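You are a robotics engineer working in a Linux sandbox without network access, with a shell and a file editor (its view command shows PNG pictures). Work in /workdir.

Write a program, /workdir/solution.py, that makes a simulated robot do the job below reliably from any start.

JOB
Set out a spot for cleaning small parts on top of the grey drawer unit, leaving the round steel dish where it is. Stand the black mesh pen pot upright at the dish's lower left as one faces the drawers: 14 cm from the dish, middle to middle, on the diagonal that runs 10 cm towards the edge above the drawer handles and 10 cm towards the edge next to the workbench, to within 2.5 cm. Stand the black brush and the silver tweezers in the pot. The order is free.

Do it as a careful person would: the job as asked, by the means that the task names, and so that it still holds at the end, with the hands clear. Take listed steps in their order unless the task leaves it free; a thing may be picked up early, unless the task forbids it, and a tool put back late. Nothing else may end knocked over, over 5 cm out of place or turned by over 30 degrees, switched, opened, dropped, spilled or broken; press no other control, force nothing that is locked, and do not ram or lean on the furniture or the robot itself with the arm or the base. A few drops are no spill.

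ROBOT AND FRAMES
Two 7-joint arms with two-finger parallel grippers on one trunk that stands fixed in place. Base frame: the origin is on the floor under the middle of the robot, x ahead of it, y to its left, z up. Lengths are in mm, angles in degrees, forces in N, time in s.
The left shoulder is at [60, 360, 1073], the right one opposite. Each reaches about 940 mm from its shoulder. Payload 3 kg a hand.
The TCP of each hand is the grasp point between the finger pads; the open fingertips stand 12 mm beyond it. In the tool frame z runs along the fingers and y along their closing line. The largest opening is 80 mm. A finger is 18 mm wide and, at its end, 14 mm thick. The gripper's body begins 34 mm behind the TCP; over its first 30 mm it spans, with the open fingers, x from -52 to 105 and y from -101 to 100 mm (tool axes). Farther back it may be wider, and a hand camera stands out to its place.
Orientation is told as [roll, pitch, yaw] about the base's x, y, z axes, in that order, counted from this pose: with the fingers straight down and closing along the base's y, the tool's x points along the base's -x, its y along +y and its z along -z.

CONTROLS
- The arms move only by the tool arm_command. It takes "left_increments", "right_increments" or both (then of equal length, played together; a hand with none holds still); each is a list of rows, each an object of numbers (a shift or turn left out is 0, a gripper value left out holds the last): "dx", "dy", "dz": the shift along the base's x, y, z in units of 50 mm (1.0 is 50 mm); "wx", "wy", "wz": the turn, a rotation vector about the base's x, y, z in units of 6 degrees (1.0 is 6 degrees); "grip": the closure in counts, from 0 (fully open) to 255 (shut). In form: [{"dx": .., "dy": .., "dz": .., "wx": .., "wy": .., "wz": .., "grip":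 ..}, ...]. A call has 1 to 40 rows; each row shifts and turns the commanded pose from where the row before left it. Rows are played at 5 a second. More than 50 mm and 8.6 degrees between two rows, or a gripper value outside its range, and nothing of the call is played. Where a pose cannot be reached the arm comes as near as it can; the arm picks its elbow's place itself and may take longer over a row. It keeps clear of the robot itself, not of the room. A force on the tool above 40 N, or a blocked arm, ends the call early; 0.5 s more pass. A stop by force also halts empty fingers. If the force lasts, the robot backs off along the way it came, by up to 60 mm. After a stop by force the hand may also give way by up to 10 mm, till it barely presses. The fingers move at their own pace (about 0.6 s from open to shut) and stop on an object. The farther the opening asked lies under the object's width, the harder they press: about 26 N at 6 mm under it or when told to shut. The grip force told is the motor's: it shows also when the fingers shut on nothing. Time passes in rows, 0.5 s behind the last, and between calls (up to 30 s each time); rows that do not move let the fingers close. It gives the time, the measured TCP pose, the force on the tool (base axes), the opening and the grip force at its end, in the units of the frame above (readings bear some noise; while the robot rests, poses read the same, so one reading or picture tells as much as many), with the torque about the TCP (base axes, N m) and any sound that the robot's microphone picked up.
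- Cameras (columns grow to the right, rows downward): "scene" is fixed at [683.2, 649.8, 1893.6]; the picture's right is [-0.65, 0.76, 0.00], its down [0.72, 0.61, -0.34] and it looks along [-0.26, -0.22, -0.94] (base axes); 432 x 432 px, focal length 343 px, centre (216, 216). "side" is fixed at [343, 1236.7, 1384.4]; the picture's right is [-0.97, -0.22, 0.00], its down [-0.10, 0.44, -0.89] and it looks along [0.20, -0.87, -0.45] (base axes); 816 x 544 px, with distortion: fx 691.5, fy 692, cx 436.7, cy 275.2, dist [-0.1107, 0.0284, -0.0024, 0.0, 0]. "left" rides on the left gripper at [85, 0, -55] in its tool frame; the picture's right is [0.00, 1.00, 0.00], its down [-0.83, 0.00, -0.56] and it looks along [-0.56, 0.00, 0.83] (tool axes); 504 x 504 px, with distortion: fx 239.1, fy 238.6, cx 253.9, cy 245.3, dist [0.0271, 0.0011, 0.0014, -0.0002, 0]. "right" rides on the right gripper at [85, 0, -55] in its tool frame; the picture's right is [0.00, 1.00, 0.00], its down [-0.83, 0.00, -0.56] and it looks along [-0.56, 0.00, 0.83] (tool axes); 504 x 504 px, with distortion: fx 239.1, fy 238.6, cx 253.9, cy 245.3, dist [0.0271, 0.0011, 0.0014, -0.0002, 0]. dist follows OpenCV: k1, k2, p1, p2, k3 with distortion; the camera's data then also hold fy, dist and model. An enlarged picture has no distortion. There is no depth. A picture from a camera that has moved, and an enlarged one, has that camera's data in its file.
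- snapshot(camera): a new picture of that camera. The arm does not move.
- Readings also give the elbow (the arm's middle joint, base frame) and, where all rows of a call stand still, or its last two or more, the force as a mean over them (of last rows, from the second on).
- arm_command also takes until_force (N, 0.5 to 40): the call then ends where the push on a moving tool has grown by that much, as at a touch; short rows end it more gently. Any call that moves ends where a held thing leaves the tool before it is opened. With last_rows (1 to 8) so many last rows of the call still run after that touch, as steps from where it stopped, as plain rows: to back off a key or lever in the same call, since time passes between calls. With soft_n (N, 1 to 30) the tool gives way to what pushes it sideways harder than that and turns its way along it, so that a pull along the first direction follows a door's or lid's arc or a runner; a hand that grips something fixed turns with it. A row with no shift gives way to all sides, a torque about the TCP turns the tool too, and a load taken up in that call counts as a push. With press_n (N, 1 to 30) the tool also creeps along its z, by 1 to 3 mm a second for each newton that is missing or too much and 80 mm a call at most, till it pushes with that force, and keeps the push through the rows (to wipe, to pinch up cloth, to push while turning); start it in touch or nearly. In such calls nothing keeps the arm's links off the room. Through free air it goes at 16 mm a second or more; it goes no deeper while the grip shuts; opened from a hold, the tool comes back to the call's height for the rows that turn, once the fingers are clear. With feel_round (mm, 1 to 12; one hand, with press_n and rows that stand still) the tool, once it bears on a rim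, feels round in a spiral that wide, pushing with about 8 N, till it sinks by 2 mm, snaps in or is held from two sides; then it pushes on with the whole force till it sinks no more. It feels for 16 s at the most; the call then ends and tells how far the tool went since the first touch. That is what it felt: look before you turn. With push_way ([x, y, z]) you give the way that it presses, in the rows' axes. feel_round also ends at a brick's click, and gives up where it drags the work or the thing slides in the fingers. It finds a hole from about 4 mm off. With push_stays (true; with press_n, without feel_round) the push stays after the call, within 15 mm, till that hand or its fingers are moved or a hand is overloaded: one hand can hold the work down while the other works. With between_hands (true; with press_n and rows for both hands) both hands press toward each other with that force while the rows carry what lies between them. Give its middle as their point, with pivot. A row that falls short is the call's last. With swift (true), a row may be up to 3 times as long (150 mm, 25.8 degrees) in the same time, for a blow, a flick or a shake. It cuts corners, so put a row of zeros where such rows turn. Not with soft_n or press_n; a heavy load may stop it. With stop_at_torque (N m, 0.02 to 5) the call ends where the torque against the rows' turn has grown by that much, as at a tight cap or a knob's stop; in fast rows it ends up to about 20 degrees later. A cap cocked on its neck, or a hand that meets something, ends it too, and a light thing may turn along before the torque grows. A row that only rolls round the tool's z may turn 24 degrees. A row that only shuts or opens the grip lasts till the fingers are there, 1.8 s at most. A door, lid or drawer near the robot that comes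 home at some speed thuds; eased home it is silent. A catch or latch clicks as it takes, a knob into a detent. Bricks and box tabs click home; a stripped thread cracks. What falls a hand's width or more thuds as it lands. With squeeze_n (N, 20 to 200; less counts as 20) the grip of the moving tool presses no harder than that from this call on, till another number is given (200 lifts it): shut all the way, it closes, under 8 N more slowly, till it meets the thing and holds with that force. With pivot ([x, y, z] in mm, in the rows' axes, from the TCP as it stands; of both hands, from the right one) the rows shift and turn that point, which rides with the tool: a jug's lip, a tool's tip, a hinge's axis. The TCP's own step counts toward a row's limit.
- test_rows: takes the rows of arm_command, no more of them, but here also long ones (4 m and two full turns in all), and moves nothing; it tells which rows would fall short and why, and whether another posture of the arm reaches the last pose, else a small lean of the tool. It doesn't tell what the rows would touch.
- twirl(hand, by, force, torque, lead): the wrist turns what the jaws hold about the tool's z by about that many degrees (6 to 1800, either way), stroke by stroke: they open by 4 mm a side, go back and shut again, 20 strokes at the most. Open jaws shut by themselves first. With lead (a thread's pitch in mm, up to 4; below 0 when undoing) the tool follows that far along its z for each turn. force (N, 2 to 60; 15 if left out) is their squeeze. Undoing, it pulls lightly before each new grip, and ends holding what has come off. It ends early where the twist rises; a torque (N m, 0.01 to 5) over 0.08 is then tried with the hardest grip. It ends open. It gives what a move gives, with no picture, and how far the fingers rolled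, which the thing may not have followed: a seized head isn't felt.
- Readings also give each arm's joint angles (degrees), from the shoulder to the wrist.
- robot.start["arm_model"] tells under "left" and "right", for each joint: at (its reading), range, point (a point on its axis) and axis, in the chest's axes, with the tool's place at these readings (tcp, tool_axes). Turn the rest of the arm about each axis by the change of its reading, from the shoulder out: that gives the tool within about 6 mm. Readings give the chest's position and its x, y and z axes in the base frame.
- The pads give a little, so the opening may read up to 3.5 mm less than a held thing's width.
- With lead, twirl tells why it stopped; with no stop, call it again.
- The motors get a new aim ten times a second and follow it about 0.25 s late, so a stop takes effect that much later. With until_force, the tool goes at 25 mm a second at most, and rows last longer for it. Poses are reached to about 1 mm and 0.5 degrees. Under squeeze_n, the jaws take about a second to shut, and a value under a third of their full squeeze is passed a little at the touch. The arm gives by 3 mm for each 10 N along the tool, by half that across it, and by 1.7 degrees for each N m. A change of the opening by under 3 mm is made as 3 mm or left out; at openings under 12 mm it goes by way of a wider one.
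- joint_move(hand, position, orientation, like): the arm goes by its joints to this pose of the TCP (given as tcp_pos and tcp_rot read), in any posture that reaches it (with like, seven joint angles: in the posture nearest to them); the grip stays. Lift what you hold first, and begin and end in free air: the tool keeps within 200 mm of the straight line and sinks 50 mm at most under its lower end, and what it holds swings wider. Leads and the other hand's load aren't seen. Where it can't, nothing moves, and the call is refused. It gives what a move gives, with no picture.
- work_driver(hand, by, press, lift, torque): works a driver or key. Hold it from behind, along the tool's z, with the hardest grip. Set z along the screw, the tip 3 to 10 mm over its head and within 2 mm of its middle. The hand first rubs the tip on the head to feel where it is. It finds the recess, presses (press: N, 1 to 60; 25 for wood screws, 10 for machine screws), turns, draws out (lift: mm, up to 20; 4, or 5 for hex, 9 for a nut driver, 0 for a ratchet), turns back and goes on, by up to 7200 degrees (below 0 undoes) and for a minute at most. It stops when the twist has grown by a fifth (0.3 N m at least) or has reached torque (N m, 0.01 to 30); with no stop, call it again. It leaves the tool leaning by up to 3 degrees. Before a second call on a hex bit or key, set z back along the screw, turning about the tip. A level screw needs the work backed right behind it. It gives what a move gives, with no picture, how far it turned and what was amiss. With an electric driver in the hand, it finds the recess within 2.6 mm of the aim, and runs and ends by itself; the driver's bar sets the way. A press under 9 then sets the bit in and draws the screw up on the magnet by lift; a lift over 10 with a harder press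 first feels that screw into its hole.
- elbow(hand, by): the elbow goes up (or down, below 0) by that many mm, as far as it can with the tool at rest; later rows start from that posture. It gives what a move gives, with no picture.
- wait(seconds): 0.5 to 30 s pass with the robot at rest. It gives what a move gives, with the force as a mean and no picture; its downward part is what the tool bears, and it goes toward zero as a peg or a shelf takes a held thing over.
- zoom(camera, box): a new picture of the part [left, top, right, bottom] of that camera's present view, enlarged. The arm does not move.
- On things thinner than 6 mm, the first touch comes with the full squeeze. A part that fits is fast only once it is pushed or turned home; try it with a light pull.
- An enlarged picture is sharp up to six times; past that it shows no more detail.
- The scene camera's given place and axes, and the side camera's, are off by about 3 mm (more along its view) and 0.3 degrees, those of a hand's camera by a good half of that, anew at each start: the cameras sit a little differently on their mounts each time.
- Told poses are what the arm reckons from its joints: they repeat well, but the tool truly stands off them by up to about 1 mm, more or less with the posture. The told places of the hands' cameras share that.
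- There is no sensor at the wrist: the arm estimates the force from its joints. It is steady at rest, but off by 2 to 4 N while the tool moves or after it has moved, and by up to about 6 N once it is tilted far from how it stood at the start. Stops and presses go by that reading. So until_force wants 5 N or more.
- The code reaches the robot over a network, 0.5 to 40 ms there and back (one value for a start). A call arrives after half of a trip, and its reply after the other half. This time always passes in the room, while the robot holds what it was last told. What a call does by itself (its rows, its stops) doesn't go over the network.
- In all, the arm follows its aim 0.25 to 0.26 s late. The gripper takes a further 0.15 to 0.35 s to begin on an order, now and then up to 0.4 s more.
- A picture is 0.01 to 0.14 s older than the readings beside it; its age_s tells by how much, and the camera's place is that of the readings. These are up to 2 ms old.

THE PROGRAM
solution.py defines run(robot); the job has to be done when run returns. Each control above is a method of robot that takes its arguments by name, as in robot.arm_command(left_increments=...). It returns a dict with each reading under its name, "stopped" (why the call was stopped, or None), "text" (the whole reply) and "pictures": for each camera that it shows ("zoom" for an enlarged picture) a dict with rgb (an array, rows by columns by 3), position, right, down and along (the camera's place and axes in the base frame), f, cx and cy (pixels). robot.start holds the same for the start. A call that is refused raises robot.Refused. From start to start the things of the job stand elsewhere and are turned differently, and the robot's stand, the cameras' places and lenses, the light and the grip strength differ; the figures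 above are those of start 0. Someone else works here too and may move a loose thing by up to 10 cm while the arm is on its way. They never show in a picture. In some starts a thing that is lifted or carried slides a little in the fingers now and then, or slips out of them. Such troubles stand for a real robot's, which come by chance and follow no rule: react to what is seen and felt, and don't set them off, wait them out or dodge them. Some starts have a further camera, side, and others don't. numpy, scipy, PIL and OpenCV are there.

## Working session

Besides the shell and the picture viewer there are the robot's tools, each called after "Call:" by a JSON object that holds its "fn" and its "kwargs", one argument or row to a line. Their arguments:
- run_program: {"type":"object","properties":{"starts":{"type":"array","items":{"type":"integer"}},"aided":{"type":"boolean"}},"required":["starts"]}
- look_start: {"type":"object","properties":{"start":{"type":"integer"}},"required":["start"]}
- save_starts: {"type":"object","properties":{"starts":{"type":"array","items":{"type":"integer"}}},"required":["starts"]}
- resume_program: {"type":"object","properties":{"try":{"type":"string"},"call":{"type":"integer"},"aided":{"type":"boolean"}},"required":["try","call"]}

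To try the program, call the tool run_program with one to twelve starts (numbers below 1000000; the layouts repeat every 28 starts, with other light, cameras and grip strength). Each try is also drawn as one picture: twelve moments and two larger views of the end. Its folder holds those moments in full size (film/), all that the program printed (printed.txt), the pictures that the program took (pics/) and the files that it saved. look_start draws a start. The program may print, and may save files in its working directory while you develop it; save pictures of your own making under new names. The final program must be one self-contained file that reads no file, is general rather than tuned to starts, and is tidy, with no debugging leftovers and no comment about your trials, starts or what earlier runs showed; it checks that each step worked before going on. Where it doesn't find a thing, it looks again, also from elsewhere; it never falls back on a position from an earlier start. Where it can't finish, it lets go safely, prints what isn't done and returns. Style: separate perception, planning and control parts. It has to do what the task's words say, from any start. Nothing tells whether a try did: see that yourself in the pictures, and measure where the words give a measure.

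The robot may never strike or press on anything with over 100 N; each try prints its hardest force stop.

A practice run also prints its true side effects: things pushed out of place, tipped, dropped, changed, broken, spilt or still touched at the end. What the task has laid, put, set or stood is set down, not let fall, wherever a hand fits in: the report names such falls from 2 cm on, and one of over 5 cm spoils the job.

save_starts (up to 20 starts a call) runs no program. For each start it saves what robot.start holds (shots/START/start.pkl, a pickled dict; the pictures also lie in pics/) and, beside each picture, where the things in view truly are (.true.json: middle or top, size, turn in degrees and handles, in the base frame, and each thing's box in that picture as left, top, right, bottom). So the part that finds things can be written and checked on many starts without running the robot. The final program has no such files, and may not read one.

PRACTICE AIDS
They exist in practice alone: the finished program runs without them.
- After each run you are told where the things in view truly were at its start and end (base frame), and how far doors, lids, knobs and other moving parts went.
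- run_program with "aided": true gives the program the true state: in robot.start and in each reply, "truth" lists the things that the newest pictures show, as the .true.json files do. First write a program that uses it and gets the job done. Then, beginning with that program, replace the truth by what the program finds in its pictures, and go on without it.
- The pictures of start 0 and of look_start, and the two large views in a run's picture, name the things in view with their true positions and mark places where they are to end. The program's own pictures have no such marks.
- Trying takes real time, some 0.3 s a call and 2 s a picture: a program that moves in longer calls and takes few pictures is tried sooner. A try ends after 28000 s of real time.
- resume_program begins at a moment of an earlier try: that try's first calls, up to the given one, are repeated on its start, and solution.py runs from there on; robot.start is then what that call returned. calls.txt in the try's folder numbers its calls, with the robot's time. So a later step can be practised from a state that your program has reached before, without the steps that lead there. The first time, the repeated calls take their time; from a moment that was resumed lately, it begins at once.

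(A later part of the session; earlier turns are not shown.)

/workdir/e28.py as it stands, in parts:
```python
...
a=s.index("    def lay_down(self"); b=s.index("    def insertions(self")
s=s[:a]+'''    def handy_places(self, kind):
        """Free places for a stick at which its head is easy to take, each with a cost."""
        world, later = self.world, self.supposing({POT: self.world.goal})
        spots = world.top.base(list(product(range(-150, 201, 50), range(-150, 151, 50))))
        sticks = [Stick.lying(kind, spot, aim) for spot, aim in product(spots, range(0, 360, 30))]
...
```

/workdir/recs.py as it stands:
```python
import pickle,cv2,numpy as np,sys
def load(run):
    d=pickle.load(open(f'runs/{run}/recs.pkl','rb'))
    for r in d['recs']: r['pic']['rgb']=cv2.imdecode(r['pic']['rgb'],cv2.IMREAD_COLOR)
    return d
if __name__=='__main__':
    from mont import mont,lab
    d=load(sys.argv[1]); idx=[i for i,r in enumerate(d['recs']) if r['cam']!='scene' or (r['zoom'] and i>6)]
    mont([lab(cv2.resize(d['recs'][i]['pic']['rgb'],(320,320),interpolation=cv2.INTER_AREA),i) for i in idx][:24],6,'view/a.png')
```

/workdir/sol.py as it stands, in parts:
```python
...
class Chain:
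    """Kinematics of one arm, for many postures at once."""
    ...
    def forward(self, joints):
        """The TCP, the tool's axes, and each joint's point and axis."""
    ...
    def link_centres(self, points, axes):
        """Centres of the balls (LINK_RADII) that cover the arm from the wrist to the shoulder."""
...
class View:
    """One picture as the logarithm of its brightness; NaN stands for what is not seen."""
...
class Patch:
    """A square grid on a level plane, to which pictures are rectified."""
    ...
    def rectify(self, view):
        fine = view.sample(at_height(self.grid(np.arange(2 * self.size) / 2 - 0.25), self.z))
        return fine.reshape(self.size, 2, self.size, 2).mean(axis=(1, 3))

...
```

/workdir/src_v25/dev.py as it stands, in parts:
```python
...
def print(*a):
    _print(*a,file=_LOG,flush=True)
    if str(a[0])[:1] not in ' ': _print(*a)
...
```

Call:
{"fn": "run_program", "kwargs": {
  "starts": [93,94,95,96,97,98,99,100,101,102,103,112]
}}

```text
start 93: the program ran to its end; ended at 197 s after 171 calls; force stops 0; side effects: none; picture: runs/026_start93/film.png
truly, at the start (base frame, mm): pen pot middle [421.0, -175.0, 849.0], turned 117.0 degrees; top of the drawer unit top [658.0, -106.0, 800.0], turned 135.0 degrees; antistatic brush middle [834.0, -244.0, 809.0], turned -84.0 degrees; tweezers middle [323.0, -79.0, 803.0], turned -120.0 degrees; steel parts dish middle [617.0, -115.0, 815.0], turned 135.0 degrees
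truly, at the end (base frame, mm): pen pot middle [618.0, 25.0, 849.0], turned 124.0 degrees; top of the drawer unit top [658.0, -106.0, 800.0], turned 135.0 degrees; antistatic brush middle [614.0, 32.0, 863.0], turned 27.0 degrees; tweezers middle [620.0, 24.0, 855.0], turned -146.0 degrees; sponge middle [495.0, 566.0, 816.0]
truly, parts that move: top drawer slides from 0 (shut) to 475 (open) mm: 0 at the start, 0 to 0 on the way, 0 at the end; second drawer slides from 0 (shut) to 475 (open) mm: 0 at the start, 0 to 0 on the way, 0 at the end; third drawer slides from 0 (shut) to 475 (open) mm: 0 at the start, 0 to 0 on the way, 0 at the end; extractor key slides from 0 (shut) to 2 (open) mm: -0 at the start, -0 to -0 on the way, -0 at the end; extractor fan turns from 0 (shut) to 360 (open) degrees: -0 at the start, -0 to -0 on the way, -0 at the end
Setback: the right hand did not arrive (stopped in row 12 (right hand): the held thing left the tool; the commanded pose is now the measured one)
Setback: the right hand did not arrive (stopped in row 3 (right hand): the held thing left the tool; the commanded pose is now the measured one)

start 94: the program ran to its end; ended at 147 s after 123 calls; force stops 0; side effects: none; picture: runs/026_start94/film.png
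truly, at the start (base frame, mm): pen pot middle [436.0, -88.0, 849.0], turned 78.0 degrees; top of the drawer unit top [658.0, -106.0, 800.0], turned 135.0 degrees; antistatic brush middle [724.0, 75.0, 809.0], turned -175.0 degrees; tweezers middle [439.0, 47.0, 803.0], turned 121.0 degrees; extractor fan middle [759.0, 372.0, 896.0], turned to -0.0 degrees (shut 0.0, open 360.0); fume extractor middle [757.0, 375.0, 890.0], turned -135.0 degrees; steel parts dish middle [601.0, -187.0, 815.0], turned 135.0 degrees; extractor key middle [693.0, 356.0, 828.0], slid to -0.0 (shut 0.0, open 2.0); alcohol pad tin middle [576.0, 506.0, 809.0], turned -135.0 degrees; brass wool tip cleaner middle [766.0, 514.0, 814.0], turned 135.0 degrees
truly, at the end (base frame, mm): pen pot middle [604.0, -48.0, 849.0], turned 77.0 degrees; top of the drawer unit top [658.0, -106.0, 800.0], turned 135.0 degrees; antistatic brush middle [606.0, -33.0, 866.0], turned 143.0 degrees; tweezers middle [604.0, -49.0, 855.0], turned 119.0 degrees; sponge middle [495.0, 566.0, 816.0]
truly, parts that move: extractor fan turns from 0 (shut) to 360 (open) degrees: -0 at the start, -0 to -0 on the way, -0 at the end; extractor key slides from 0 (shut) to 2 (open) mm: -0 at the start, -0 to -0 on the way, -0 at the end; top drawer slides from 0 (shut) to 475 (open) mm: 0 at the start, 0 to 0 on the way, 0 at the end; second drawer slides from 0 (shut) to 475 (open) mm: 0 at the start, 0 to 0 on the way, 0 at the end; third drawer slides from 0 (shut) to 475 (open) mm: 0 at the start, 0 to 0 on the way, 0 at the end

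start 95: the program ran to its end; ended at 124 s after 104 calls; force stops 0; side effects: none; picture: runs/026_start95/film.png
truly, at the start (base frame, mm): pen pot middle [471.0, -75.0, 849.0], turned -91.0 degrees; top of the drawer unit top [693.0, -71.0, 800.0], turned 135.0 degrees; antistatic brush middle [631.0, 50.0, 809.0], turned -160.0 degrees; tweezers middle [369.0, 9.0, 803.0], turned 36.0 degrees; steel parts dish middle [795.0, -100.0, 815.0], turned 135.0 degrees
truly, at the end (base frame, mm): pen pot middle [799.0, 42.0, 849.0], turned -28.0 degrees; top of the drawer unit top [693.0, -71.0, 800.0], turned 135.0 degrees; antistatic brush middle [786.0, 31.0, 864.0], turned -45.0 degrees; tweezers middle [806.0, 27.0, 860.0], turned 126.0 degrees
truly, parts that move: top drawer slides from 0 (shut) to 475 (open) mm: 0 at the start, 0 to 0 on the way, 0 at the end; second drawer slides from 0 (shut) to 475 (open) mm: 0 at the start, 0 to 0 on the way, 0 at the end; extractor key slides from 0 (shut) to 2 (open) mm: -0 at the start, -0 to -0 on the way, -0 at the end; extractor fan turns from 0 (shut) to 360 (open) degrees: -0 at the start, -0 to -0 on the way, -0 at the end; third drawer slides from 0 (shut) to 475 (open) mm: 0 at the start, 0 to 0 on the way, 0 at the end

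start 96: the program ran to its end; ended at 150 s after 125 calls; force stops 0; side effects: none; picture: runs/026_start96/film.png
truly, at the start (base frame, mm): pen pot middle [438.0, -163.0, 849.0], turned 168.0 degrees; top of the drawer unit top [658.0, -106.0, 800.0], turned 135.0 degrees; antistatic brush middle [872.0, -165.0, 809.0], turned -24.0 degrees; tweezers middle [321.0, -82.0, 803.0], turned -98.0 degrees; extractor fan middle [759.0, 372.0, 896.0], turned to -0.0 degrees (shut 0.0, open 360.0); fume extractor middle [757.0, 375.0, 890.0], turned -135.0 degrees; extractor key middle [693.0, 356.0, 828.0], slid to -0.0 (shut 0.0, open 2.0); steel parts dish middle [646.0, -98.0, 815.0], turned 135.0 degrees
truly, at the end (base frame, mm): pen pot middle [647.0, 44.0, 849.0], turned 171.0 degrees; top of the drawer unit top [658.0, -106.0, 800.0], turned 135.0 degrees; antistatic brush middle [637.0, 55.0, 864.0], turned 32.0 degrees; tweezers middle [657.0, 54.0, 859.0], turned -128.0 degrees; sponge middle [495.0, 566.0, 816.0]
truly, parts that move: extractor fan turns from 0 (shut) to 360 (open) degrees: -0 at the start, -0 to -0 on the way, -0 at the end; extractor key slides from 0 (shut) to 2 (open) mm: -0 at the start, -0 to -0 on the way, -0 at the end; top drawer slides from 0 (shut) to 475 (open) mm: 0 at the start, 0 to 0 on the way, 0 at the end; second drawer slides from 0 (shut) to 475 (open) mm: 0 at the start, 0 to 0 on the way, 0 at the end; third drawer slides from 0 (shut) to 475 (open) mm: 0 at the start, 0 to 0 on the way, 0 at the end

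start 97: the program ran to its end; ended at 191 s after 160 calls; force stops 0; side effects: none; picture: runs/026_start97/film.png
truly, at the start (base frame, mm): pen pot middle [466.0, -36.0, 849.0], turned 139.0 degrees; top of the drawer unit top [658.0, -106.0, 800.0], turned 135.0 degrees; antistatic brush middle [700.0, 169.0, 809.0], turned 129.0 degrees; tweezers middle [478.0, 110.0, 803.0], turned 66.0 degrees; extractor fan middle [759.0, 372.0, 896.0], turned to -0.0 degrees (shut 0.0, open 360.0); extractor key middle [693.0, 356.0, 828.0], slid to -0.0 (shut 0.0, open 2.0); fume extractor middle [757.0, 375.0, 890.0], turned -135.0 degrees; alcohol pad tin middle [576.0, 506.0, 809.0], turned -135.0 degrees; steel parts dish middle [725.0, -104.0, 815.0], turned 135.0 degrees; sponge middle [495.0, 566.0, 816.0]
truly, at the end (base frame, mm): pen pot middle [729.0, 37.0, 849.0], turned 144.0 degrees; top of the drawer unit top [658.0, -106.0, 800.0], turned 135.0 degrees; antistatic brush middle [732.0, 40.0, 860.0], turned 38.0 degrees; tweezers middle [742.0, 27.0, 861.0], turned 145.0 degrees; sponge middle [495.0, 566.0, 816.0]
truly, parts that move: extractor fan turns from 0 (shut) to 360 (open) degrees: -0 at the start, -0 to -0 on the way, -0 at the end; extractor key slides from 0 (shut) to 2 (open) mm: -0 at the start, -0 to -0 on the way, -0 at the end; top drawer slides from 0 (shut) to 475 (open) mm: 0 at the start, 0 to 0 on the way, 0 at the end; second drawer slides from 0 (shut) to 475 (open) mm: 0 at the start, 0 to 0 on the way, 0 at the end; temperature dial turns from 0 (shut) to 250 (open) degrees: 0 at the start, 0 to 0 on the way, 0 at the end; third drawer slides from 0 (shut) to 475 (open) mm: 0 at the start, 0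 to 0 on the way, 0 at the end
Setback: the left hand did not arrive (stopped in row 3 (left hand): the held thing left the tool; the commanded pose is now the measured one)
Setback: the right hand did not arrive (stopped in row 13 (right hand): the held thing left the tool; the commanded pose is now the measured one)

start 98: the program ran to its end; ended at 151 s after 128 calls; force stops 0; side effects: none; picture: runs/026_start98/film.png
truly, at the start (base frame, mm): pen pot middle [466.0, -200.0, 849.0], turned -56.0 degrees; top of the drawer unit top [693.0, -141.0, 800.0], turned 135.0 degrees; antistatic brush middle [821.0, -121.0, 809.0], turned 145.0 degrees; tweezers middle [467.0, -50.0, 803.0], turned 59.0 degrees; fume extractor middle [792.0, 339.0, 890.0], turned -135.0 degrees; extractor key middle [728.0, 321.0, 828.0], slid to -0.0 (shut 0.0, open 2.0); steel parts dish middle [703.0, -274.0, 815.0], turned 135.0 degrees
truly, at the end (base frame, mm): pen pot middle [701.0, -132.0, 849.0], turned -52.0 degrees; top of the drawer unit top [693.0, -141.0, 800.0], turned 135.0 degrees; antistatic brush middle [694.0, -133.0, 862.0], turned 87.0 degrees; tweezers middle [709.0, -141.0, 858.0], turned 125.0 degrees; sponge middle [530.0, 530.0, 816.0]
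truly, parts that move: extractor key slides from 0 (shut) to 2 (open) mm: -0 at the start, -0 to -0 on the way, -0 at the end; top drawer slides from 0 (shut) to 475 (open) mm: 0 at the start, 0 to 0 on the way, 0 at the end; second drawer slides from 0 (shut) to 475 (open) mm: 0 at the start, 0 to 0 on the way, 0 at the end; third drawer slides from 0 (shut) to 475 (open) mm: 0 at the start, 0 to 0 on the way, 0 at the end

start 99: the program ran to its end; ended at 186 s after 154 calls; force stops 0; side effects: none; picture: runs/026_start99/film.png
truly, at the start (base frame, mm): pen pot middle [477.0, -156.0, 849.0], turned 117.0 degrees; top of the drawer unit top [658.0, -106.0, 800.0], turned 135.0 degrees; antistatic brush middle [771.0, 92.0, 809.0], turned 115.0 degrees; tweezers middle [435.0, 63.0, 803.0], turned -5.0 degrees; extractor key middle [693.0, 356.0, 828.0], slid to -0.0 (shut 0.0, open 2.0); steel parts dish middle [677.0, -94.0, 815.0], turned 135.0 degrees; fume extractor middle [757.0, 375.0, 890.0], turned -135.0 degrees
truly, at the end (base frame, mm): pen pot middle [678.0, 39.0, 849.0], turned 105.0 degrees; top of the drawer unit top [658.0, -106.0, 800.0], turned 135.0 degrees; antistatic brush middle [671.0, 49.0, 865.0], turned 73.0 degrees; tweezers middle [684.0, 53.0, 860.0], turned -101.0 degrees; sponge middle [495.0, 566.0, 816.0]
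truly, parts that move: extractor key slides from 0 (shut) to 2 (open) mm: -0 at the start, -0 to -0 on the way, -0 at the end; top drawer slides from 0 (shut) to 475 (open) mm: 0 at the start, 0 to 0 on the way, 0 at the end; extractor fan turns from 0 (shut) to 360 (open) degrees: -0 at the start, -0 to -0 on the way, -0 at the end; second drawer slides from 0 (shut) to 475 (open) mm: 0 at the start, 0 to 0 on the way, 0 at the end; third drawer slides from 0 (shut) to 475 (open) mm: 0 at the start, 0 to 0 on the way, 0 at the end
Setback: the right hand did not arrive (stopped in row 6 (right hand): the held thing left the tool; the commanded pose is now the measured one)

start 100: the program ran to its end; ended at 249 s after 195 calls; force stops 0; side effects: none; picture: runs/026_start100/film.png
truly, at the start (base frame, mm): pen pot middle [394.0, -42.0, 849.0], turned -65.0 degrees; top of the drawer unit top [622.0, -141.0, 800.0], turned 135.0 degrees; antistatic brush middle [771.0, -192.0, 809.0], turned -23.0 degrees; tweezers middle [329.0, -147.0, 803.0], turned -48.0 degrees; steel parts dish middle [637.0, -262.0, 815.0], turned 135.0 degrees; extractor fan middle [724.0, 337.0, 896.0], turned to -0.0 degrees (shut 0.0, open 360.0); fume extractor middle [721.0, 339.0, 890.0], turned -135.0 degrees; extractor key middle [658.0, 321.0, 828.0], slid to -0.0 (shut 0.0, open 2.0)
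truly, at the end (base frame, mm): pen pot middle [638.0, -121.0, 849.0], turned -64.0 degrees; top of the drawer unit top [622.0, -141.0, 800.0], turned 135.0 degrees; antistatic brush middle [633.0, -137.0, 867.0], turned -118.0 degrees; tweezers middle [635.0, -104.0, 860.0], turned -114.0 degrees; sponge middle [460.0, 530.0, 816.0]; alcohol pad tin middle [541.0, 470.0, 809.0], turned -135.0 degrees
truly, parts that move: extractor fan turns from 0 (shut) to 360 (open) degrees: -0 at the start, -0 to -0 on the way, -0 at the end; extractor key slides from 0 (shut) to 2 (open) mm: -0 at the start, -0 to -0 on the way, -0 at the end; top drawer slides from 0 (shut) to 475 (open) mm: 0 at the start, 0 to 0 on the way, 0 at the end; second drawer slides from 0 (shut) to 475 (open) mm: 0 at the start, 0 to 0 on the way, 0 at the end; third drawer slides from 0 (shut) to 475 (open) mm: 0 at the start, 0 to 0 on the way, 0 at the end
Setback: the place of the brush has changed
Setback: the left hand did not arrive (stopped in row 4 (left hand): the held thing left the tool; the commanded pose is now the measured one)
Not done: the tweezers could not be stood in the pot

start 101: the program ran to its end; ended at 228 s after 170 calls; force stops 0; side effects: none; picture: runs/026_start101/film.png
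truly, at the start (base frame, mm): pen pot middle [494.0, 99.0, 849.0], turned 36.0 degrees; top of the drawer unit top [693.0, -71.0, 800.0], turned 135.0 degrees; antistatic brush middle [831.0, -181.0, 809.0], turned -153.0 degrees; tweezers middle [529.0, -41.0, 803.0], turned 16.0 degrees; steel parts dish middle [699.0, -80.0, 815.0], turned 135.0 degrees; extractor fan middle [795.0, 408.0, 896.0], turned to -0.0 degrees (shut 0.0, open 360.0); extractor key middle [728.0, 392.0, 828.0], slid to -0.0 (shut 0.0, open 2.0)
truly, at the end (base frame, mm): pen pot middle [703.0, 59.0, 849.0], turned 45.0 degrees; top of the drawer unit top [693.0, -71.0, 800.0], turned 135.0 degrees; antistatic brush middle [708.0, 69.0, 866.0], turned 61.0 degrees; tweezers middle [685.0, 39.0, 864.0], turned 12.0 degrees
truly, parts that move: extractor fan turns from 0 (shut) to 360 (open) degrees: -0 at the start, -0 to -0 on the way, -0 at the end; extractor key slides from 0 (shut) to 2 (open) mm: -0 at the start, -0 to -0 on the way, -0 at the end; top drawer slides from 0 (shut) to 475 (open) mm: 0 at the start, 0 to 0 on the way, 0 at the end; second drawer slides from 0 (shut) to 475 (open) mm: 0 at the start, 0 to 0 on the way, 0 at the end; third drawer slides from 0 (shut) to 475 (open) mm: 0 at the start, 0 to 0 on the way, 0 at the end
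Setback: the left hand did not arrive (stopped in row 7 (left hand): the held thing left the tool; the commanded pose is now the measured one)
Setback: the fingers do not hold the tweezers
Not done: the tweezers could not be stood in the pot

start 102: the program ran to its end; ended at 127 s after 107 calls; force stops 0; side effects: none; picture: runs/026_start102/film.png
truly, at the start (base frame, mm): pen pot middle [351.0, -175.0, 849.0], turned -171.0 degrees; top of the drawer unit top [622.0, -141.0, 800.0], turned 135.0 degrees; antistatic brush middle [793.0, -100.0, 809.0], turned 100.0 degrees; tweezers middle [518.0, -6.0, 803.0], turned 29.0 degrees; fume extractor middle [721.0, 339.0, 890.0], turned -135.0 degrees; extractor key middle [658.0, 321.0, 828.0], slid to -0.0 (shut 0.0, open 2.0); steel parts dish middle [598.0, -269.0, 815.0], turned 135.0 degrees
truly, at the end (base frame, mm): pen pot middle [598.0, -129.0, 849.0], turned -172.0 degrees; top of the drawer unit top [622.0, -141.0, 800.0], turned 135.0 degrees; antistatic brush middle [591.0, -115.0, 864.0], turned 25.0 degrees; tweezers middle [600.0, -130.0, 855.0], turned 100.0 degrees; sponge middle [460.0, 530.0, 816.0]; alcohol pad tin middle [541.0, 470.0, 809.0], turned -135.0 degrees
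truly, parts that move: extractor key slides from 0 (shut) to 2 (open) mm: -0 at the start, -0 to -0 on the way, -0 at the end; top drawer slides from 0 (shut) to 475 (open) mm: 0 at the start, 0 to 0 on the way, 0 at the end; second drawer slides from 0 (shut) to 475 (open) mm: 0 at the start, 0 to 0 on the way, 0 at the end

start 103: the program ran to its end; ended at 156 s after 128 calls; force stops 0; side effects: none; picture: runs/026_start103/film.png
truly, at the start (base frame, mm): pen pot middle [346.0, -78.0, 849.0], turned -143.0 degrees; top of the drawer unit top [658.0, -106.0, 800.0], turned 135.0 degrees; antistatic brush middle [852.0, -100.0, 809.0], turned -53.0 degrees; tweezers middle [441.0, -33.0, 803.0], turned -28.0 degrees; extractor fan middle [759.0, 372.0, 896.0], turned to -0.0 degrees (shut 0.0, open 360.0); extractor key middle [693.0, 356.0, 828.0], slid to -0.0 (shut 0.0, open 2.0); fume extractor middle [757.0, 375.0, 890.0], turned -135.0 degrees; steel parts dish middle [677.0, -92.0, 815.0], turned 135.0 degrees
truly, at the end (base frame, mm): pen pot middle [681.0, 54.0, 849.0], turned -145.0 degrees; top of the drawer unit top [658.0, -106.0, 800.0], turned 135.0 degrees; antistatic brush middle [674.0, 58.0, 862.0], turned 62.0 degrees; tweezers middle [688.0, 66.0, 859.0], turned -115.0 degrees; sponge middle [495.0, 566.0, 816.0]
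truly, parts that move: extractor fan turns from 0 (shut) to 360 (open) degrees: -0 at the start, -0 to -0 on the way, -0 at the end; extractor key slides from 0 (shut) to 2 (open) mm: -0 at the start, -0 to -0 on the way, -0 at the end; top drawer slides from 0 (shut) to 475 (open) mm: 0 at the start, 0 to 0 on the way, 0 at the end; second drawer slides from 0 (shut) to 475 (open) mm: 0 at the start, 0 to 0 on the way, 0 at the end; third drawer slides from 0 (shut) to 475 (open) mm: 0 at the start, 0 to 0 on the way, 0 at the end

start 112: the program ran to its end; ended at 111 s after 99 calls; force stops 0; side effects: pressed on wally+ with the arm or base; picture: runs/026_start112/film.png
truly, at the start (base frame, mm): pen pot middle [346.0, 257.0, 849.0], turned 73.0 degrees; top of the drawer unit top [540.0, 440.0, 800.0], turned 180.0 degrees; antistatic brush middle [625.0, 664.0, 809.0], turned -28.0 degrees; tweezers middle [375.0, 520.0, 803.0], turned 117.0 degrees; steel parts dish middle [525.0, 277.0, 815.0], turned 180.0 degrees
truly, at the end (base frame, mm): pen pot middle [426.0, 381.0, 849.0], turned 15.0 degrees; top of the drawer unit top [540.0, 440.0, 800.0], turned 180.0 degrees; antistatic brush middle [625.0, 664.0, 809.0], turned -28.0 degrees; tweezers middle [402.0, 590.0, 803.0], turned 150.0 degrees; steel parts dish middle [525.0, 277.0, 815.0], turned 180.0 degrees
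truly, parts that move: top drawer slides from 0 (shut) to 475 (open) mm: 0 at the start, 0 to 0 on the way, 0 at the end; second drawer slides from 0 (shut) to 475 (open) mm: 0 at the start, 0 to 0 on the way, 0 at the end
Not done: the tweezers could not be stood in the pot
Not done: the brush could not be stood in the pot
```

```bash
cd /workdir && grep -v "pic#" runs/026_start112/log.txt | cut -c1-230 | head -120
```

```text
   top: c=[552.0, 443.0] h=180.0 s=0.77
 plans S0 4 [('r', 0.24), ('r', 0.31), ('r', 0.72), ('r', 0.79)] -> ([0], None) cpu 1.5
 t=4.4 r n=13  pose=[329.2, -380.0, 1180.6, 0.0, 0.1, -0.1] q=[18, -56, -14, 147, -12, 89, 10] F=[-0.4, 2.5, 0.7] open=80.1  
   top: c=[552.0, 443.0] h=180.0 s=0.77
 STEP survey []
   dish near [552.0, 443.0] r400: [530.7, 280.3] s=0.89
   dish near [531.0, 280.0] r30: [530.7, 281.0] s=0.88
   pot near [552.0, 443.0] r400: [351.7, 259.3] s=0.82
   pot near [352.0, 259.0] r30: [352.7, 258.5] s=0.81
   brush near [352.0, 443.0] r135: c=[384.8, 521.1] h=118.7 s=0.30
   brush near [352.0, 618.0] r135: c=[384.8, 520.9] h=118.7 s=0.30
   brush near [352.0, 268.0] r135: c=[333.6, 224.4] h=161.1 s=0.16
   brush near [552.0, 443.0] r135: c=[563.0, 338.9] h=129.4 s=0.11
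   brush near [552.0, 618.0] r135: c=[631.3, 666.8] h=152.8 s=0.80
   brush near [631.0, 667.0] r30: c=[630.9, 666.7] h=152.9 s=0.77
   tweezers near [352.0, 443.0] r135: c=[382.0, 521.2] h=116.9 s=0.77
   tweezers near [382.0, 521.0] r30: c=[381.9, 521.2] h=117.0 s=0.79
 STEP align_cameras []
 plans S1 48 [('l', 0.1), ('l', 0.11), ('l', 0.12), ('l', 0.12)] -> ([0], None) cpu 7.4
 t=12.8 l n=7  pose=[398.9, 230.7, 1014.5, -30.0, 0.0, 25.0] q=[9, -13, 13, 139, -1, 78, -8] F=[-0.5, 0.1, -0.8] open=80.1  
   pot near [353.0, 258.0] r30: [344.5, 257.3] s=0.99
 STEP survey []
 plans S2 4 [('l', 0.09), ('l', 0.3), ('l', 0.58), ('l', 0.78)] -> ([0], None) cpu 7.4
 t=14.9 l n=7  pose=[329.7, 381.2, 1180.0, 0.2, 0.1, -0.1] q=[-3, -54, -1, 147, -1, 87, -3] F=[-0.9, 0.2, -1.6] open=80.1  
   dish near [522.0, 280.0] r30: [522.0, 279.3] s=0.87
   pot near [344.0, 257.0] r30: [344.5, 257.3] s=0.80
   mouth change 0
   brush near [623.0, 666.0] r30: c=[623.3, 665.3] h=152.9 s=0.77
   tweezers near [374.0, 520.0] r30: c=[373.7, 520.0] h=117.0 s=0.80
 STEP move_pot [[422.0, 379.0]]
 plans S3 4 [('r', 0.66), ('l', 0.82), ('r', 0.65), ('l', 0.84)] -> ([0], RimGrip(around=np.float64(300.0), depth=16.0, flipped=True, opening=30.0)) cpu 9.6
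 t=21.1 r n=17  pose=[363.8, 224.7, 956.0, 29.8, -0.2, 0.3] q=[46, 27, 19, 100, -11, 55, 39] F=[-0.2, 1.1, 0.1] open=29.9  
   pot near [344.0, 257.0] r30: [347.8, 258.0] s=0.84
 t=22.1 r n=2  pose=[367.7, 224.8, 917.0, 30.3, 0.5, -0.1] q=[46, 30, 18, 101, -12, 50, 39] F=[-0.8, -0.2, 0.2] open=29.9  
   pot near [348.0, 258.0] r30: [346.8, 256.0] s=0.78
 t=26.3 r n=18 UF pose=[365.5, 222.7, 883.2, 30.0, -0.1, 0.0] q=[48, 33, 16, 102, -12, 47, 40] F=[-2.0, 1.6, -1.1] open=29.9  
   pot near [347.0, 256.0] r30: [347.2, 254.6] s=0.90
 t=27.5 r n=1  pose=[365.6, 222.8, 883.4, 29.9, 0.0, 0.0] q=[48, 33, 16, 102, -12, 47, 40] F=[-1.7, 1.8, -0.9] open=2.9  
   dish near [525.0, 280.0] r110: [526.3, 281.0] s=0.89
 plans S4 6 [('r', 1.01), ('r', 1.09), ('r', 1.49), ('r', 1.52)] -> ([0], None) cpu 9.8
 t=28.4 r n=1  pose=[365.4, 222.5, 894.6, 30.0, -0.2, 0.1] q=[48, 32, 16, 102, -12, 48, 40] F=[-1.8, 2.9, -1.0] open=2.9  
 t=31.3 r n=11  pose=[407.3, 348.8, 896.5, -30.2, 0.1, -0.0] q=[62, 59, 4, 53, -4, 69, 96] F=[-0.7, 2.5, -1.5] open=2.9  
 t=33.4 r n=8 UF pose=[407.2, 348.1, 883.5, -30.1, 0.2, 0.1] q=[62, 60, 4, 53, -4, 67, 95] F=[0.6, 1.9, 1.4] open=2.9  
 t=34.6 r n=1  pose=[406.8, 347.8, 880.6, -30.1, -0.3, 0.2] q=[62, 60, 4, 52, -4, 68, 95] F=[1.7, 0.0, -0.4] open=23.9  
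 t=37.0 r n=3  pose=[407.3, 347.5, 939.2, -30.2, -0.2, -0.0] q=[40, 69, 57, 47, -52, 83, 109] F=[-1.2, 1.6, 0.7] open=23.9  ['right hand out of reach, approached as far as the arm can: row 3 (row 3: the arm would meet the other ar
 STEP survey []
 plans S5 0 [] -> None cpu 9.8
 t=37.8 r n=3  pose=[407.0, 347.6, 939.0, -30.1, -0.2, 0.0] q=[41, 69, 57, 47, -52, 83, 109] F=[-1.2, 1.3, 0.6] open=23.9  ['right hand out of reach, approached as far as the arm can: row 1 (row 1: the arm would meet the other arm
 plans S6 0 [] -> None cpu 9.8
 t=38.5 r n=3  pose=[407.0, 347.6, 939.0, -30.1, -0.2, 0.0] q=[41, 69, 57, 47, -52, 83, 109] F=[-1.2, 1.3, 0.6] open=23.9  ['right hand out of reach, approached as far as the arm can: row 1 (row 1: the arm would meet the other arm
 plans S7 0 [] -> None cpu 9.9
 t=39.3 r n=3  pose=[407.0, 347.6, 939.0, -30.1, -0.2, 0.0] q=[41, 69, 57, 47, -52, 83, 109] F=[-1.2, 1.3, 0.5] open=23.9  ['right hand out of reach, approached as far as the arm can: row 1 (row 1: the arm would meet the other arm
   dish near [526.0, 281.0] r30: [525.8, 280.5] s=0.84
   pot near [426.0, 381.0] r30: [428.3, 381.0] s=0.57
   mouth change 914
   brush near [627.0, 666.0] r30: c=[626.2, 666.2] h=152.9 s=0.77
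   tweezers near [377.0, 521.0] r30: c=[384.9, 547.4] h=146.2 s=0.18
   tweezers near [347.0, 442.0] r135: c=[384.1, 548.9] h=148.7 s=0.17
   tweezers near [347.0, 617.0] r135: c=[409.2, 700.5] h=0.0 s=0.27
   tweezers near [347.0, 267.0] r135: c=[482.2, 183.4] h=-0.1 s=0.17
   tweezers near [547.0, 442.0] r135: c=[424.5, 514.8] h=131.4 s=0.12
   tweezers near [547.0, 617.0] r135: c=[631.3, 650.2] h=153.1 s=0.19
   tweezers near [547.0, 267.0] r135: c=[654.2, 183.3] h=0.0 s=0.17
   tweezers near [747.0, 442.0] r135: c=[846.2, 315.8] h=90.0 s=0.35
   tweezers near [747.0, 617.0] r135: c=[846.8, 560.4] h=-89.4 s=0.34
   tweezers near [747.0, 267.0] r135: c=[846.2, 243.5] h=90.0 s=0.34
   tweezers on dish: c=[578.3, 307.9] h=96.4 s=0.27
 plans S8 2 [('r', 1.81), ('r', 2.57)] -> ([0], None) cpu 26.2
 t=57.8 r n=5  pose=[443.7, 285.2, 1014.2, -30.0, 0.3, 25.0] q=[17, 67, 74, 63, -38, 81, 103] F=[1.5, 0.8, -0.2] open=23.9  
   tweezers near [397.0, 312.0] r190: c=[377.2, 518.5] h=116.6 s=0.83
 plans S9 8 [('r', 1.07), ('r', 1.19), ('r', 1.48), ('r', 1.97)] -> ([0], None) cpu 28.5
 t=63.4 r n=19  pose=[373.0, -65.3, 1105.4, -11.9, 0.4, 10.6] q=[-55, 61, 116, 129, -41, 89, 92] F=[-1.9, 0.3, 1.4] open=23.9 STOP stopped in row 12 (right hand): the arm was blocked (forearm on something outside) 
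 t=65.0 r n=5  pose=[400.7, 25.5, 1078.3, -18.5, 0.1, 15.2] q=[-38, 55, 102, 117, -39, 82, 97] F=[0.3, 0.1, 0.9] open=23.9  
 plans S10 4 [('r', 0.76), ('r', 0.9), ('r', 1.15), ('r', 1.2)] -> ([0], None) cpu 28.5
 t=67.5 r n=13  pose=[382.5, -52.5, 1103.5, -13.8, 0.9, 11.3] q=[-53, 60, 114, 127, -41, 87, 93] F=[1.3, 0.2, -0.2] open=23.9 STOP stopped in row 5 (right hand): the arm was blocked (forearm on something outside) 
 t=68.8 r n=4  pose=[400.9, 25.5, 1079.0, -18.4, -0.2, 15.0] q=[-38, 55, 102, 116, -39, 82, 97] F=[-0.4, 1.3, 1.1] open=23.9  
 plans S11 4 [('r', 0.76), ('r', 0.91), ('r', 1.16), ('r', 1.2)] -> ([0], None) cpu 28.5
 t=71.0 r n=13  pose=[383.8, -53.4, 1102.1, -14.2, 0.7, 11.6] q=[-54, 59, 114, 127, -40, 87, 93] F=[0.7, 1.7, 0.3] open=23.9 STOP stopped in row 5 (right hand): the arm was blocked (forearm on something outside) 
 t=72.4 r n=4  pose=[401.4, 25.2, 1079.0, -18.5, -0.4, 15.1] q=[-38, 54, 102, 116, -38, 82, 97] F=[0.8, 0.0, -1.6] open=23.9  
 plans S12 0 [] -> None cpu 28.5
 plans S13 2 [('l', 0.64), ('l', 0.71)] -> ([0], Pinch(along=np.float64(60.0), pitch=15.0, flipped=False, opening=36.0, tilt=0.0, aside=0.0)) cpu 31.2
 STEP lay_handier ['tweezers', '', '']
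 t=78.0 l n=12  pose=[377.0, 518.2, 891.3, -63.5, -0.1, 14.9] q=[2, -12, -27, 162, -37, 36, -57] F=[-0.1, 0.2, -0.5] open=35.6  
   tweezers near [377.0, 518.0] r30: c=[372.3, 525.0] h=117.4 s=0.73
 t=79.7 l n=3  pose=[372.1, 525.0, 837.9, -62.5, 0.0, 14.9] q=[1, 0, -28, 161, -40, 24, -53] F=[-0.7, 0.0, -0.2] open=35.6  
   tweezers near [372.0, 525.0] r30: c=[372.2, 525.1] h=117.1 s=0.73
 t=83.1 l n=12 UF pose=[372.5, 526.0, 815.9, -62.5, 0.0, 15.0] q=[0, 6, -28, 160, -41, 19, -51] F=[0.5, -0.3, -0.2] open=35.6  
   tweezers near [372.0, 525.0] r30: c=[372.2, 526.0] h=116.9 s=0.73
 t=85.0 l n=1  pose=[372.6, 526.0, 816.0, -63.0, 0.0, 15.0] q=[0, 6, -28, 161, -41, 19, -51] F=[0.0, -0.5, -0.3] open=8.8  
 plans S14 116 [('l', 0.74), ('l', 0.76), ('l', 0.79), ('l', 0.81)] -> ([0], None) cpu 33.4
 t=86.8 l n=3  pose=[372.1, 526.0, 840.7, -63.0, 0.0, 14.9] q=[0, -1, -28, 162, -40, 24, -53] F=[1.6, 0.0, -3.9] open=8.8  
 t=89.8 l n=12  pose=[396.9, 592.3, 827.7, -30.0, 0.1, 15.3] q=[-3, 11, -27, 149, -17, 30, -45] F=[0.0, 0.3, -0.3] open=8.8  
 t=91.5 l n=6 UF pose=[397.0, 593.9, 816.4, -30.1, 0.0, 14.8] q=[-4, 13, -27, 149, -16, 28, -47] F=[0.2, -0.3, -1.5] open=8.8  
 t=92.7 l n=1  pose=[396.9, 593.9, 816.3, -30.1, 0.0, 14.8] q=[-4, 13, -27, 149, -16, 28, -47] F=[-0.2, -0.4, -1.3] open=23.9  
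 t=93.8 l n=3  pose=[397.1, 594.1, 875.7, -30.1, 0.0, 14.8] q=[-3, 2, -28, 149, -20, 38, -45] F=[-0.1, -0.3, -2.5] open=23.9  
 STEP survey []
 plans S15 8 [('l', 0.19), ('l', 0.3), ('l', 0.67), ('l', 0.78)] -> ([0], None) cpu 33.4
 t=97.0 l n=13  pose=[329.6, 379.7, 1180.6, 0.1, 0.0, 0.2] q=[0, -54, -2, 147, -2, 87, -2] F=[-0.6, 0.3, -3.1] open=23.9  
 plans S16 4 [('r', 0.72), ('r', 0.88), ('r', 1.11), ('r', 1.16)] -> ([0], None) cpu 33.4
 t=99.2 r n=13  pose=[383.6, -55.6, 1103.9, -14.3, 0.3, 11.4] q=[-54, 58, 114, 127, -39, 86, 92] F=[-0.2, 1.0, -0.7] open=23.9 STOP stopped in row 5 (right hand): the arm was blocked (forearm on something outside) 
 t=100.9 r n=5  pose=[401.7, 25.8, 1078.6, -18.7, -0.4, 14.9] q=[-38, 53, 101, 117, -37, 81, 96] F=[-0.3, 1.2, -0.8] open=23.9  
 plans S17 4 [('r', 0.69), ('r', 0.86), ('r', 1.08), ('r', 1.14)] -> ([0], None) cpu 33.4
 t=103.5 r n=13  pose=[375.3, -64.7, 1106.8, -12.4, 0.6, 10.2] q=[-57, 58, 116, 129, -40, 87, 91] F=[0.0, 1.9, 0.1] open=23.9 STOP stopped in row 5 (right hand): the arm was blocked (forearm on something outside) 
 t=105.3 r n=6  pose=[402.4, 24.1, 1077.7, -18.9, -0.4, 15.2] q=[-38, 53, 101, 117, -37, 81, 96] F=[0.3, 2.0, -1.3] open=23.9  
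 plans S18 4 [('r', 0.68), ('r', 0.85), ('r', 1.06), ('r', 1.13)] -> ([0], None) cpu 33.5
 t=107.8 r n=13  pose=[383.2, -55.7, 1103.4, -14.1, 0.3, 10.9] q=[-55, 56, 114, 127, -39, 86, 92] F=[-1.0, -0.9, 0.0] open=23.9 STOP stopped in row 5 (right hand): the arm was blocked (forearm on something outside) 
 t=109.3 r n=5  pose=[402.6, 23.5, 1077.9, -18.8, -0.4, 15.2] q=[-39, 52, 101, 117, -36, 80, 95] F=[-0.4, 1.1, 0.0] open=23.9  
   dish near [526.0, 280.0] r30: [525.3, 280.0] s=0.87
   pot near [428.0, 381.0] r30: [428.3, 381.0] s=0.84
   mouth change 789
   brush near [626.0, 666.0] r30: c=[626.6, 666.0] h=152.9 s=0.77
   tweezers near [397.0, 592.0] r30: c=[403.0, 593.2] h=149.7 s=0.80
 plans S19 2 [('l', 0.25), ('l', 0.47)] -> ([0], Pinch(along=16.0, pitch=35.0, flipped=False, opening=36.0, tilt=0.0, aside=0.0)) cpu 35.1
Not done: the tweezers could not be stood in the pot
Not done: the brush could not be stood in the pot
```

View /workdir/runs/026_start112/film.png

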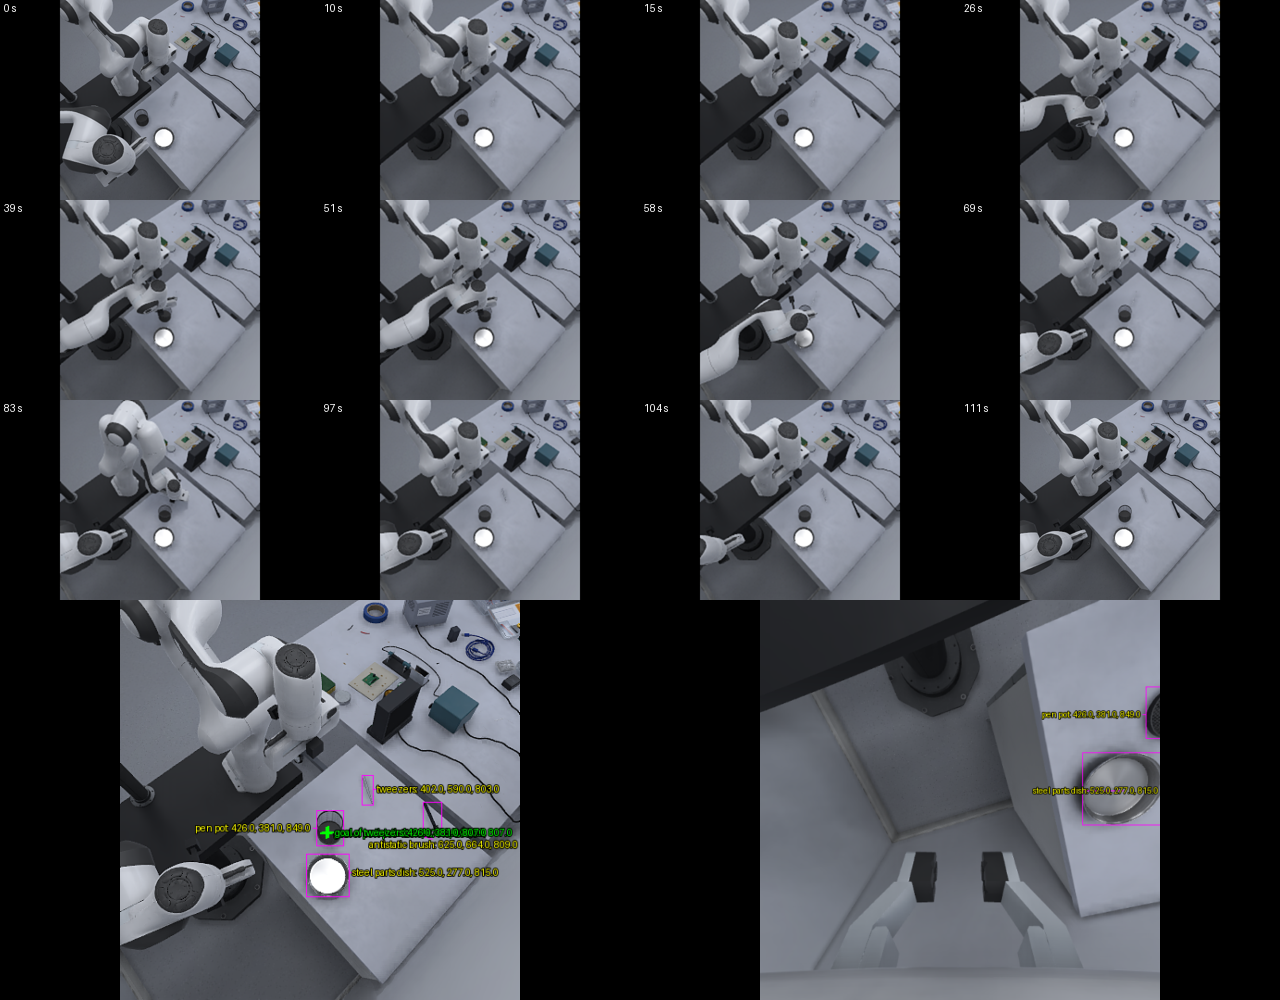

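```bash
cd /workdir && cat rp.py | head -40; grep -n "balls()" src/*.py | grep -v dbg; cat > t51.py <<'E'
import numpy as np,sol as S,cv2
from recs import load
d=load('026_start112'); st=d['start']
ch={s:S.Chain(st['arm_model'][s],st['chest position'],st['chest axes']) for s in S.SIDES}
c=ch['right']
for q in ([-55, 61, 116, 129, -41, 89, 92],[-53, 60, 114, 127, -41, 87, 93],[-57, 58, 116, 129, -40, 87, 91],[0,-54,-3,147,-2,87,-2]):
    L=c.link_centres(*c.forward(np.array([q],float))[2:])[0]
    i=(L[:,1]-S.LINK_RADII).argmin(); print(i,L[i].round(),(L[:,1]-S.LINK_RADII).min().round())
for i,r in enumerate(d['recs'][:3]): print(i,r['cam'])
v=S.View(d['recs'][2]['pic'])
p=S.Patch((400,-200),1200,4.0,0.0); im=np.exp(p.rectify(v)); im=np.nan_to_num(im); im=np.clip(im/np.percentile(im,99)*255,0,255).astype(np.uint8)
im=cv2.cvtColor(im,cv2.COLOR_GRAY2BGR)
for y in range(-1400,1001,200):
    j=int((y-p.origin[1])/4); cv2.line(im,(j,0),(j,8),(0,0,255)); cv2.putText(im,str(y),(j-15,20),0,0.35,(0,0,255))
for x in range(-800,1601,200):
    j=int((x-p.origin[0])/4); cv2.line(im,(0,j),(8,j),(0,0,255)); cv2.putText(im,str(x),(10,j+4),0,0.35,(0,0,255))
cv2.imwrite('view/a.png',cv2.resize(im,None,fx=1.5,fy=1.5))
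E
python t51.py
```

```text
"""offline replay of planner states"""
import recs,numpy as np,sol
from sol import *
TH={t.name:t for t in (DISH,POT,TWEEZERS,BRUSH)}
class R: pass
def body_at(d,reading):
    r=R(); r.start=d['start']; b=Body(r); b.reading=reading; return b
def view_of(d,i,offset=0.0):
    r=d['recs'][i]; b=body_at(d,r['reading'])
    return View(r['pic'],offset).without([p for a in b.arms().values() for p in a.outlines()])
def state(d,n):
    s=d['states'][n]; top=Top(*s['top'])
    un=lambda k,v: Stick(TH[k],*v) if isinstance(v,tuple) else v
    w=World(top,map_gear(view_of(d,0),top),{TH[k]:un(k,v) for k,v in s['places'].items()},{TH[k]:un(k,v) for k,v in s['potted'].items()})
    b=body_at(d,s['reading'])
    return Planner(w,b.arms()),b,s
src/2_plan.py:206:        other = next(state for name, state in self.arms.items() if name != side).balls()
8 [ 302. -535. 1214.] -603.0
8 [ 307. -526. 1216.] -594.0
8 [ 292. -537. 1229.] -605.0
8 [-149. -419. 1323.] -487.0
0 scene
1 left
2 right
```

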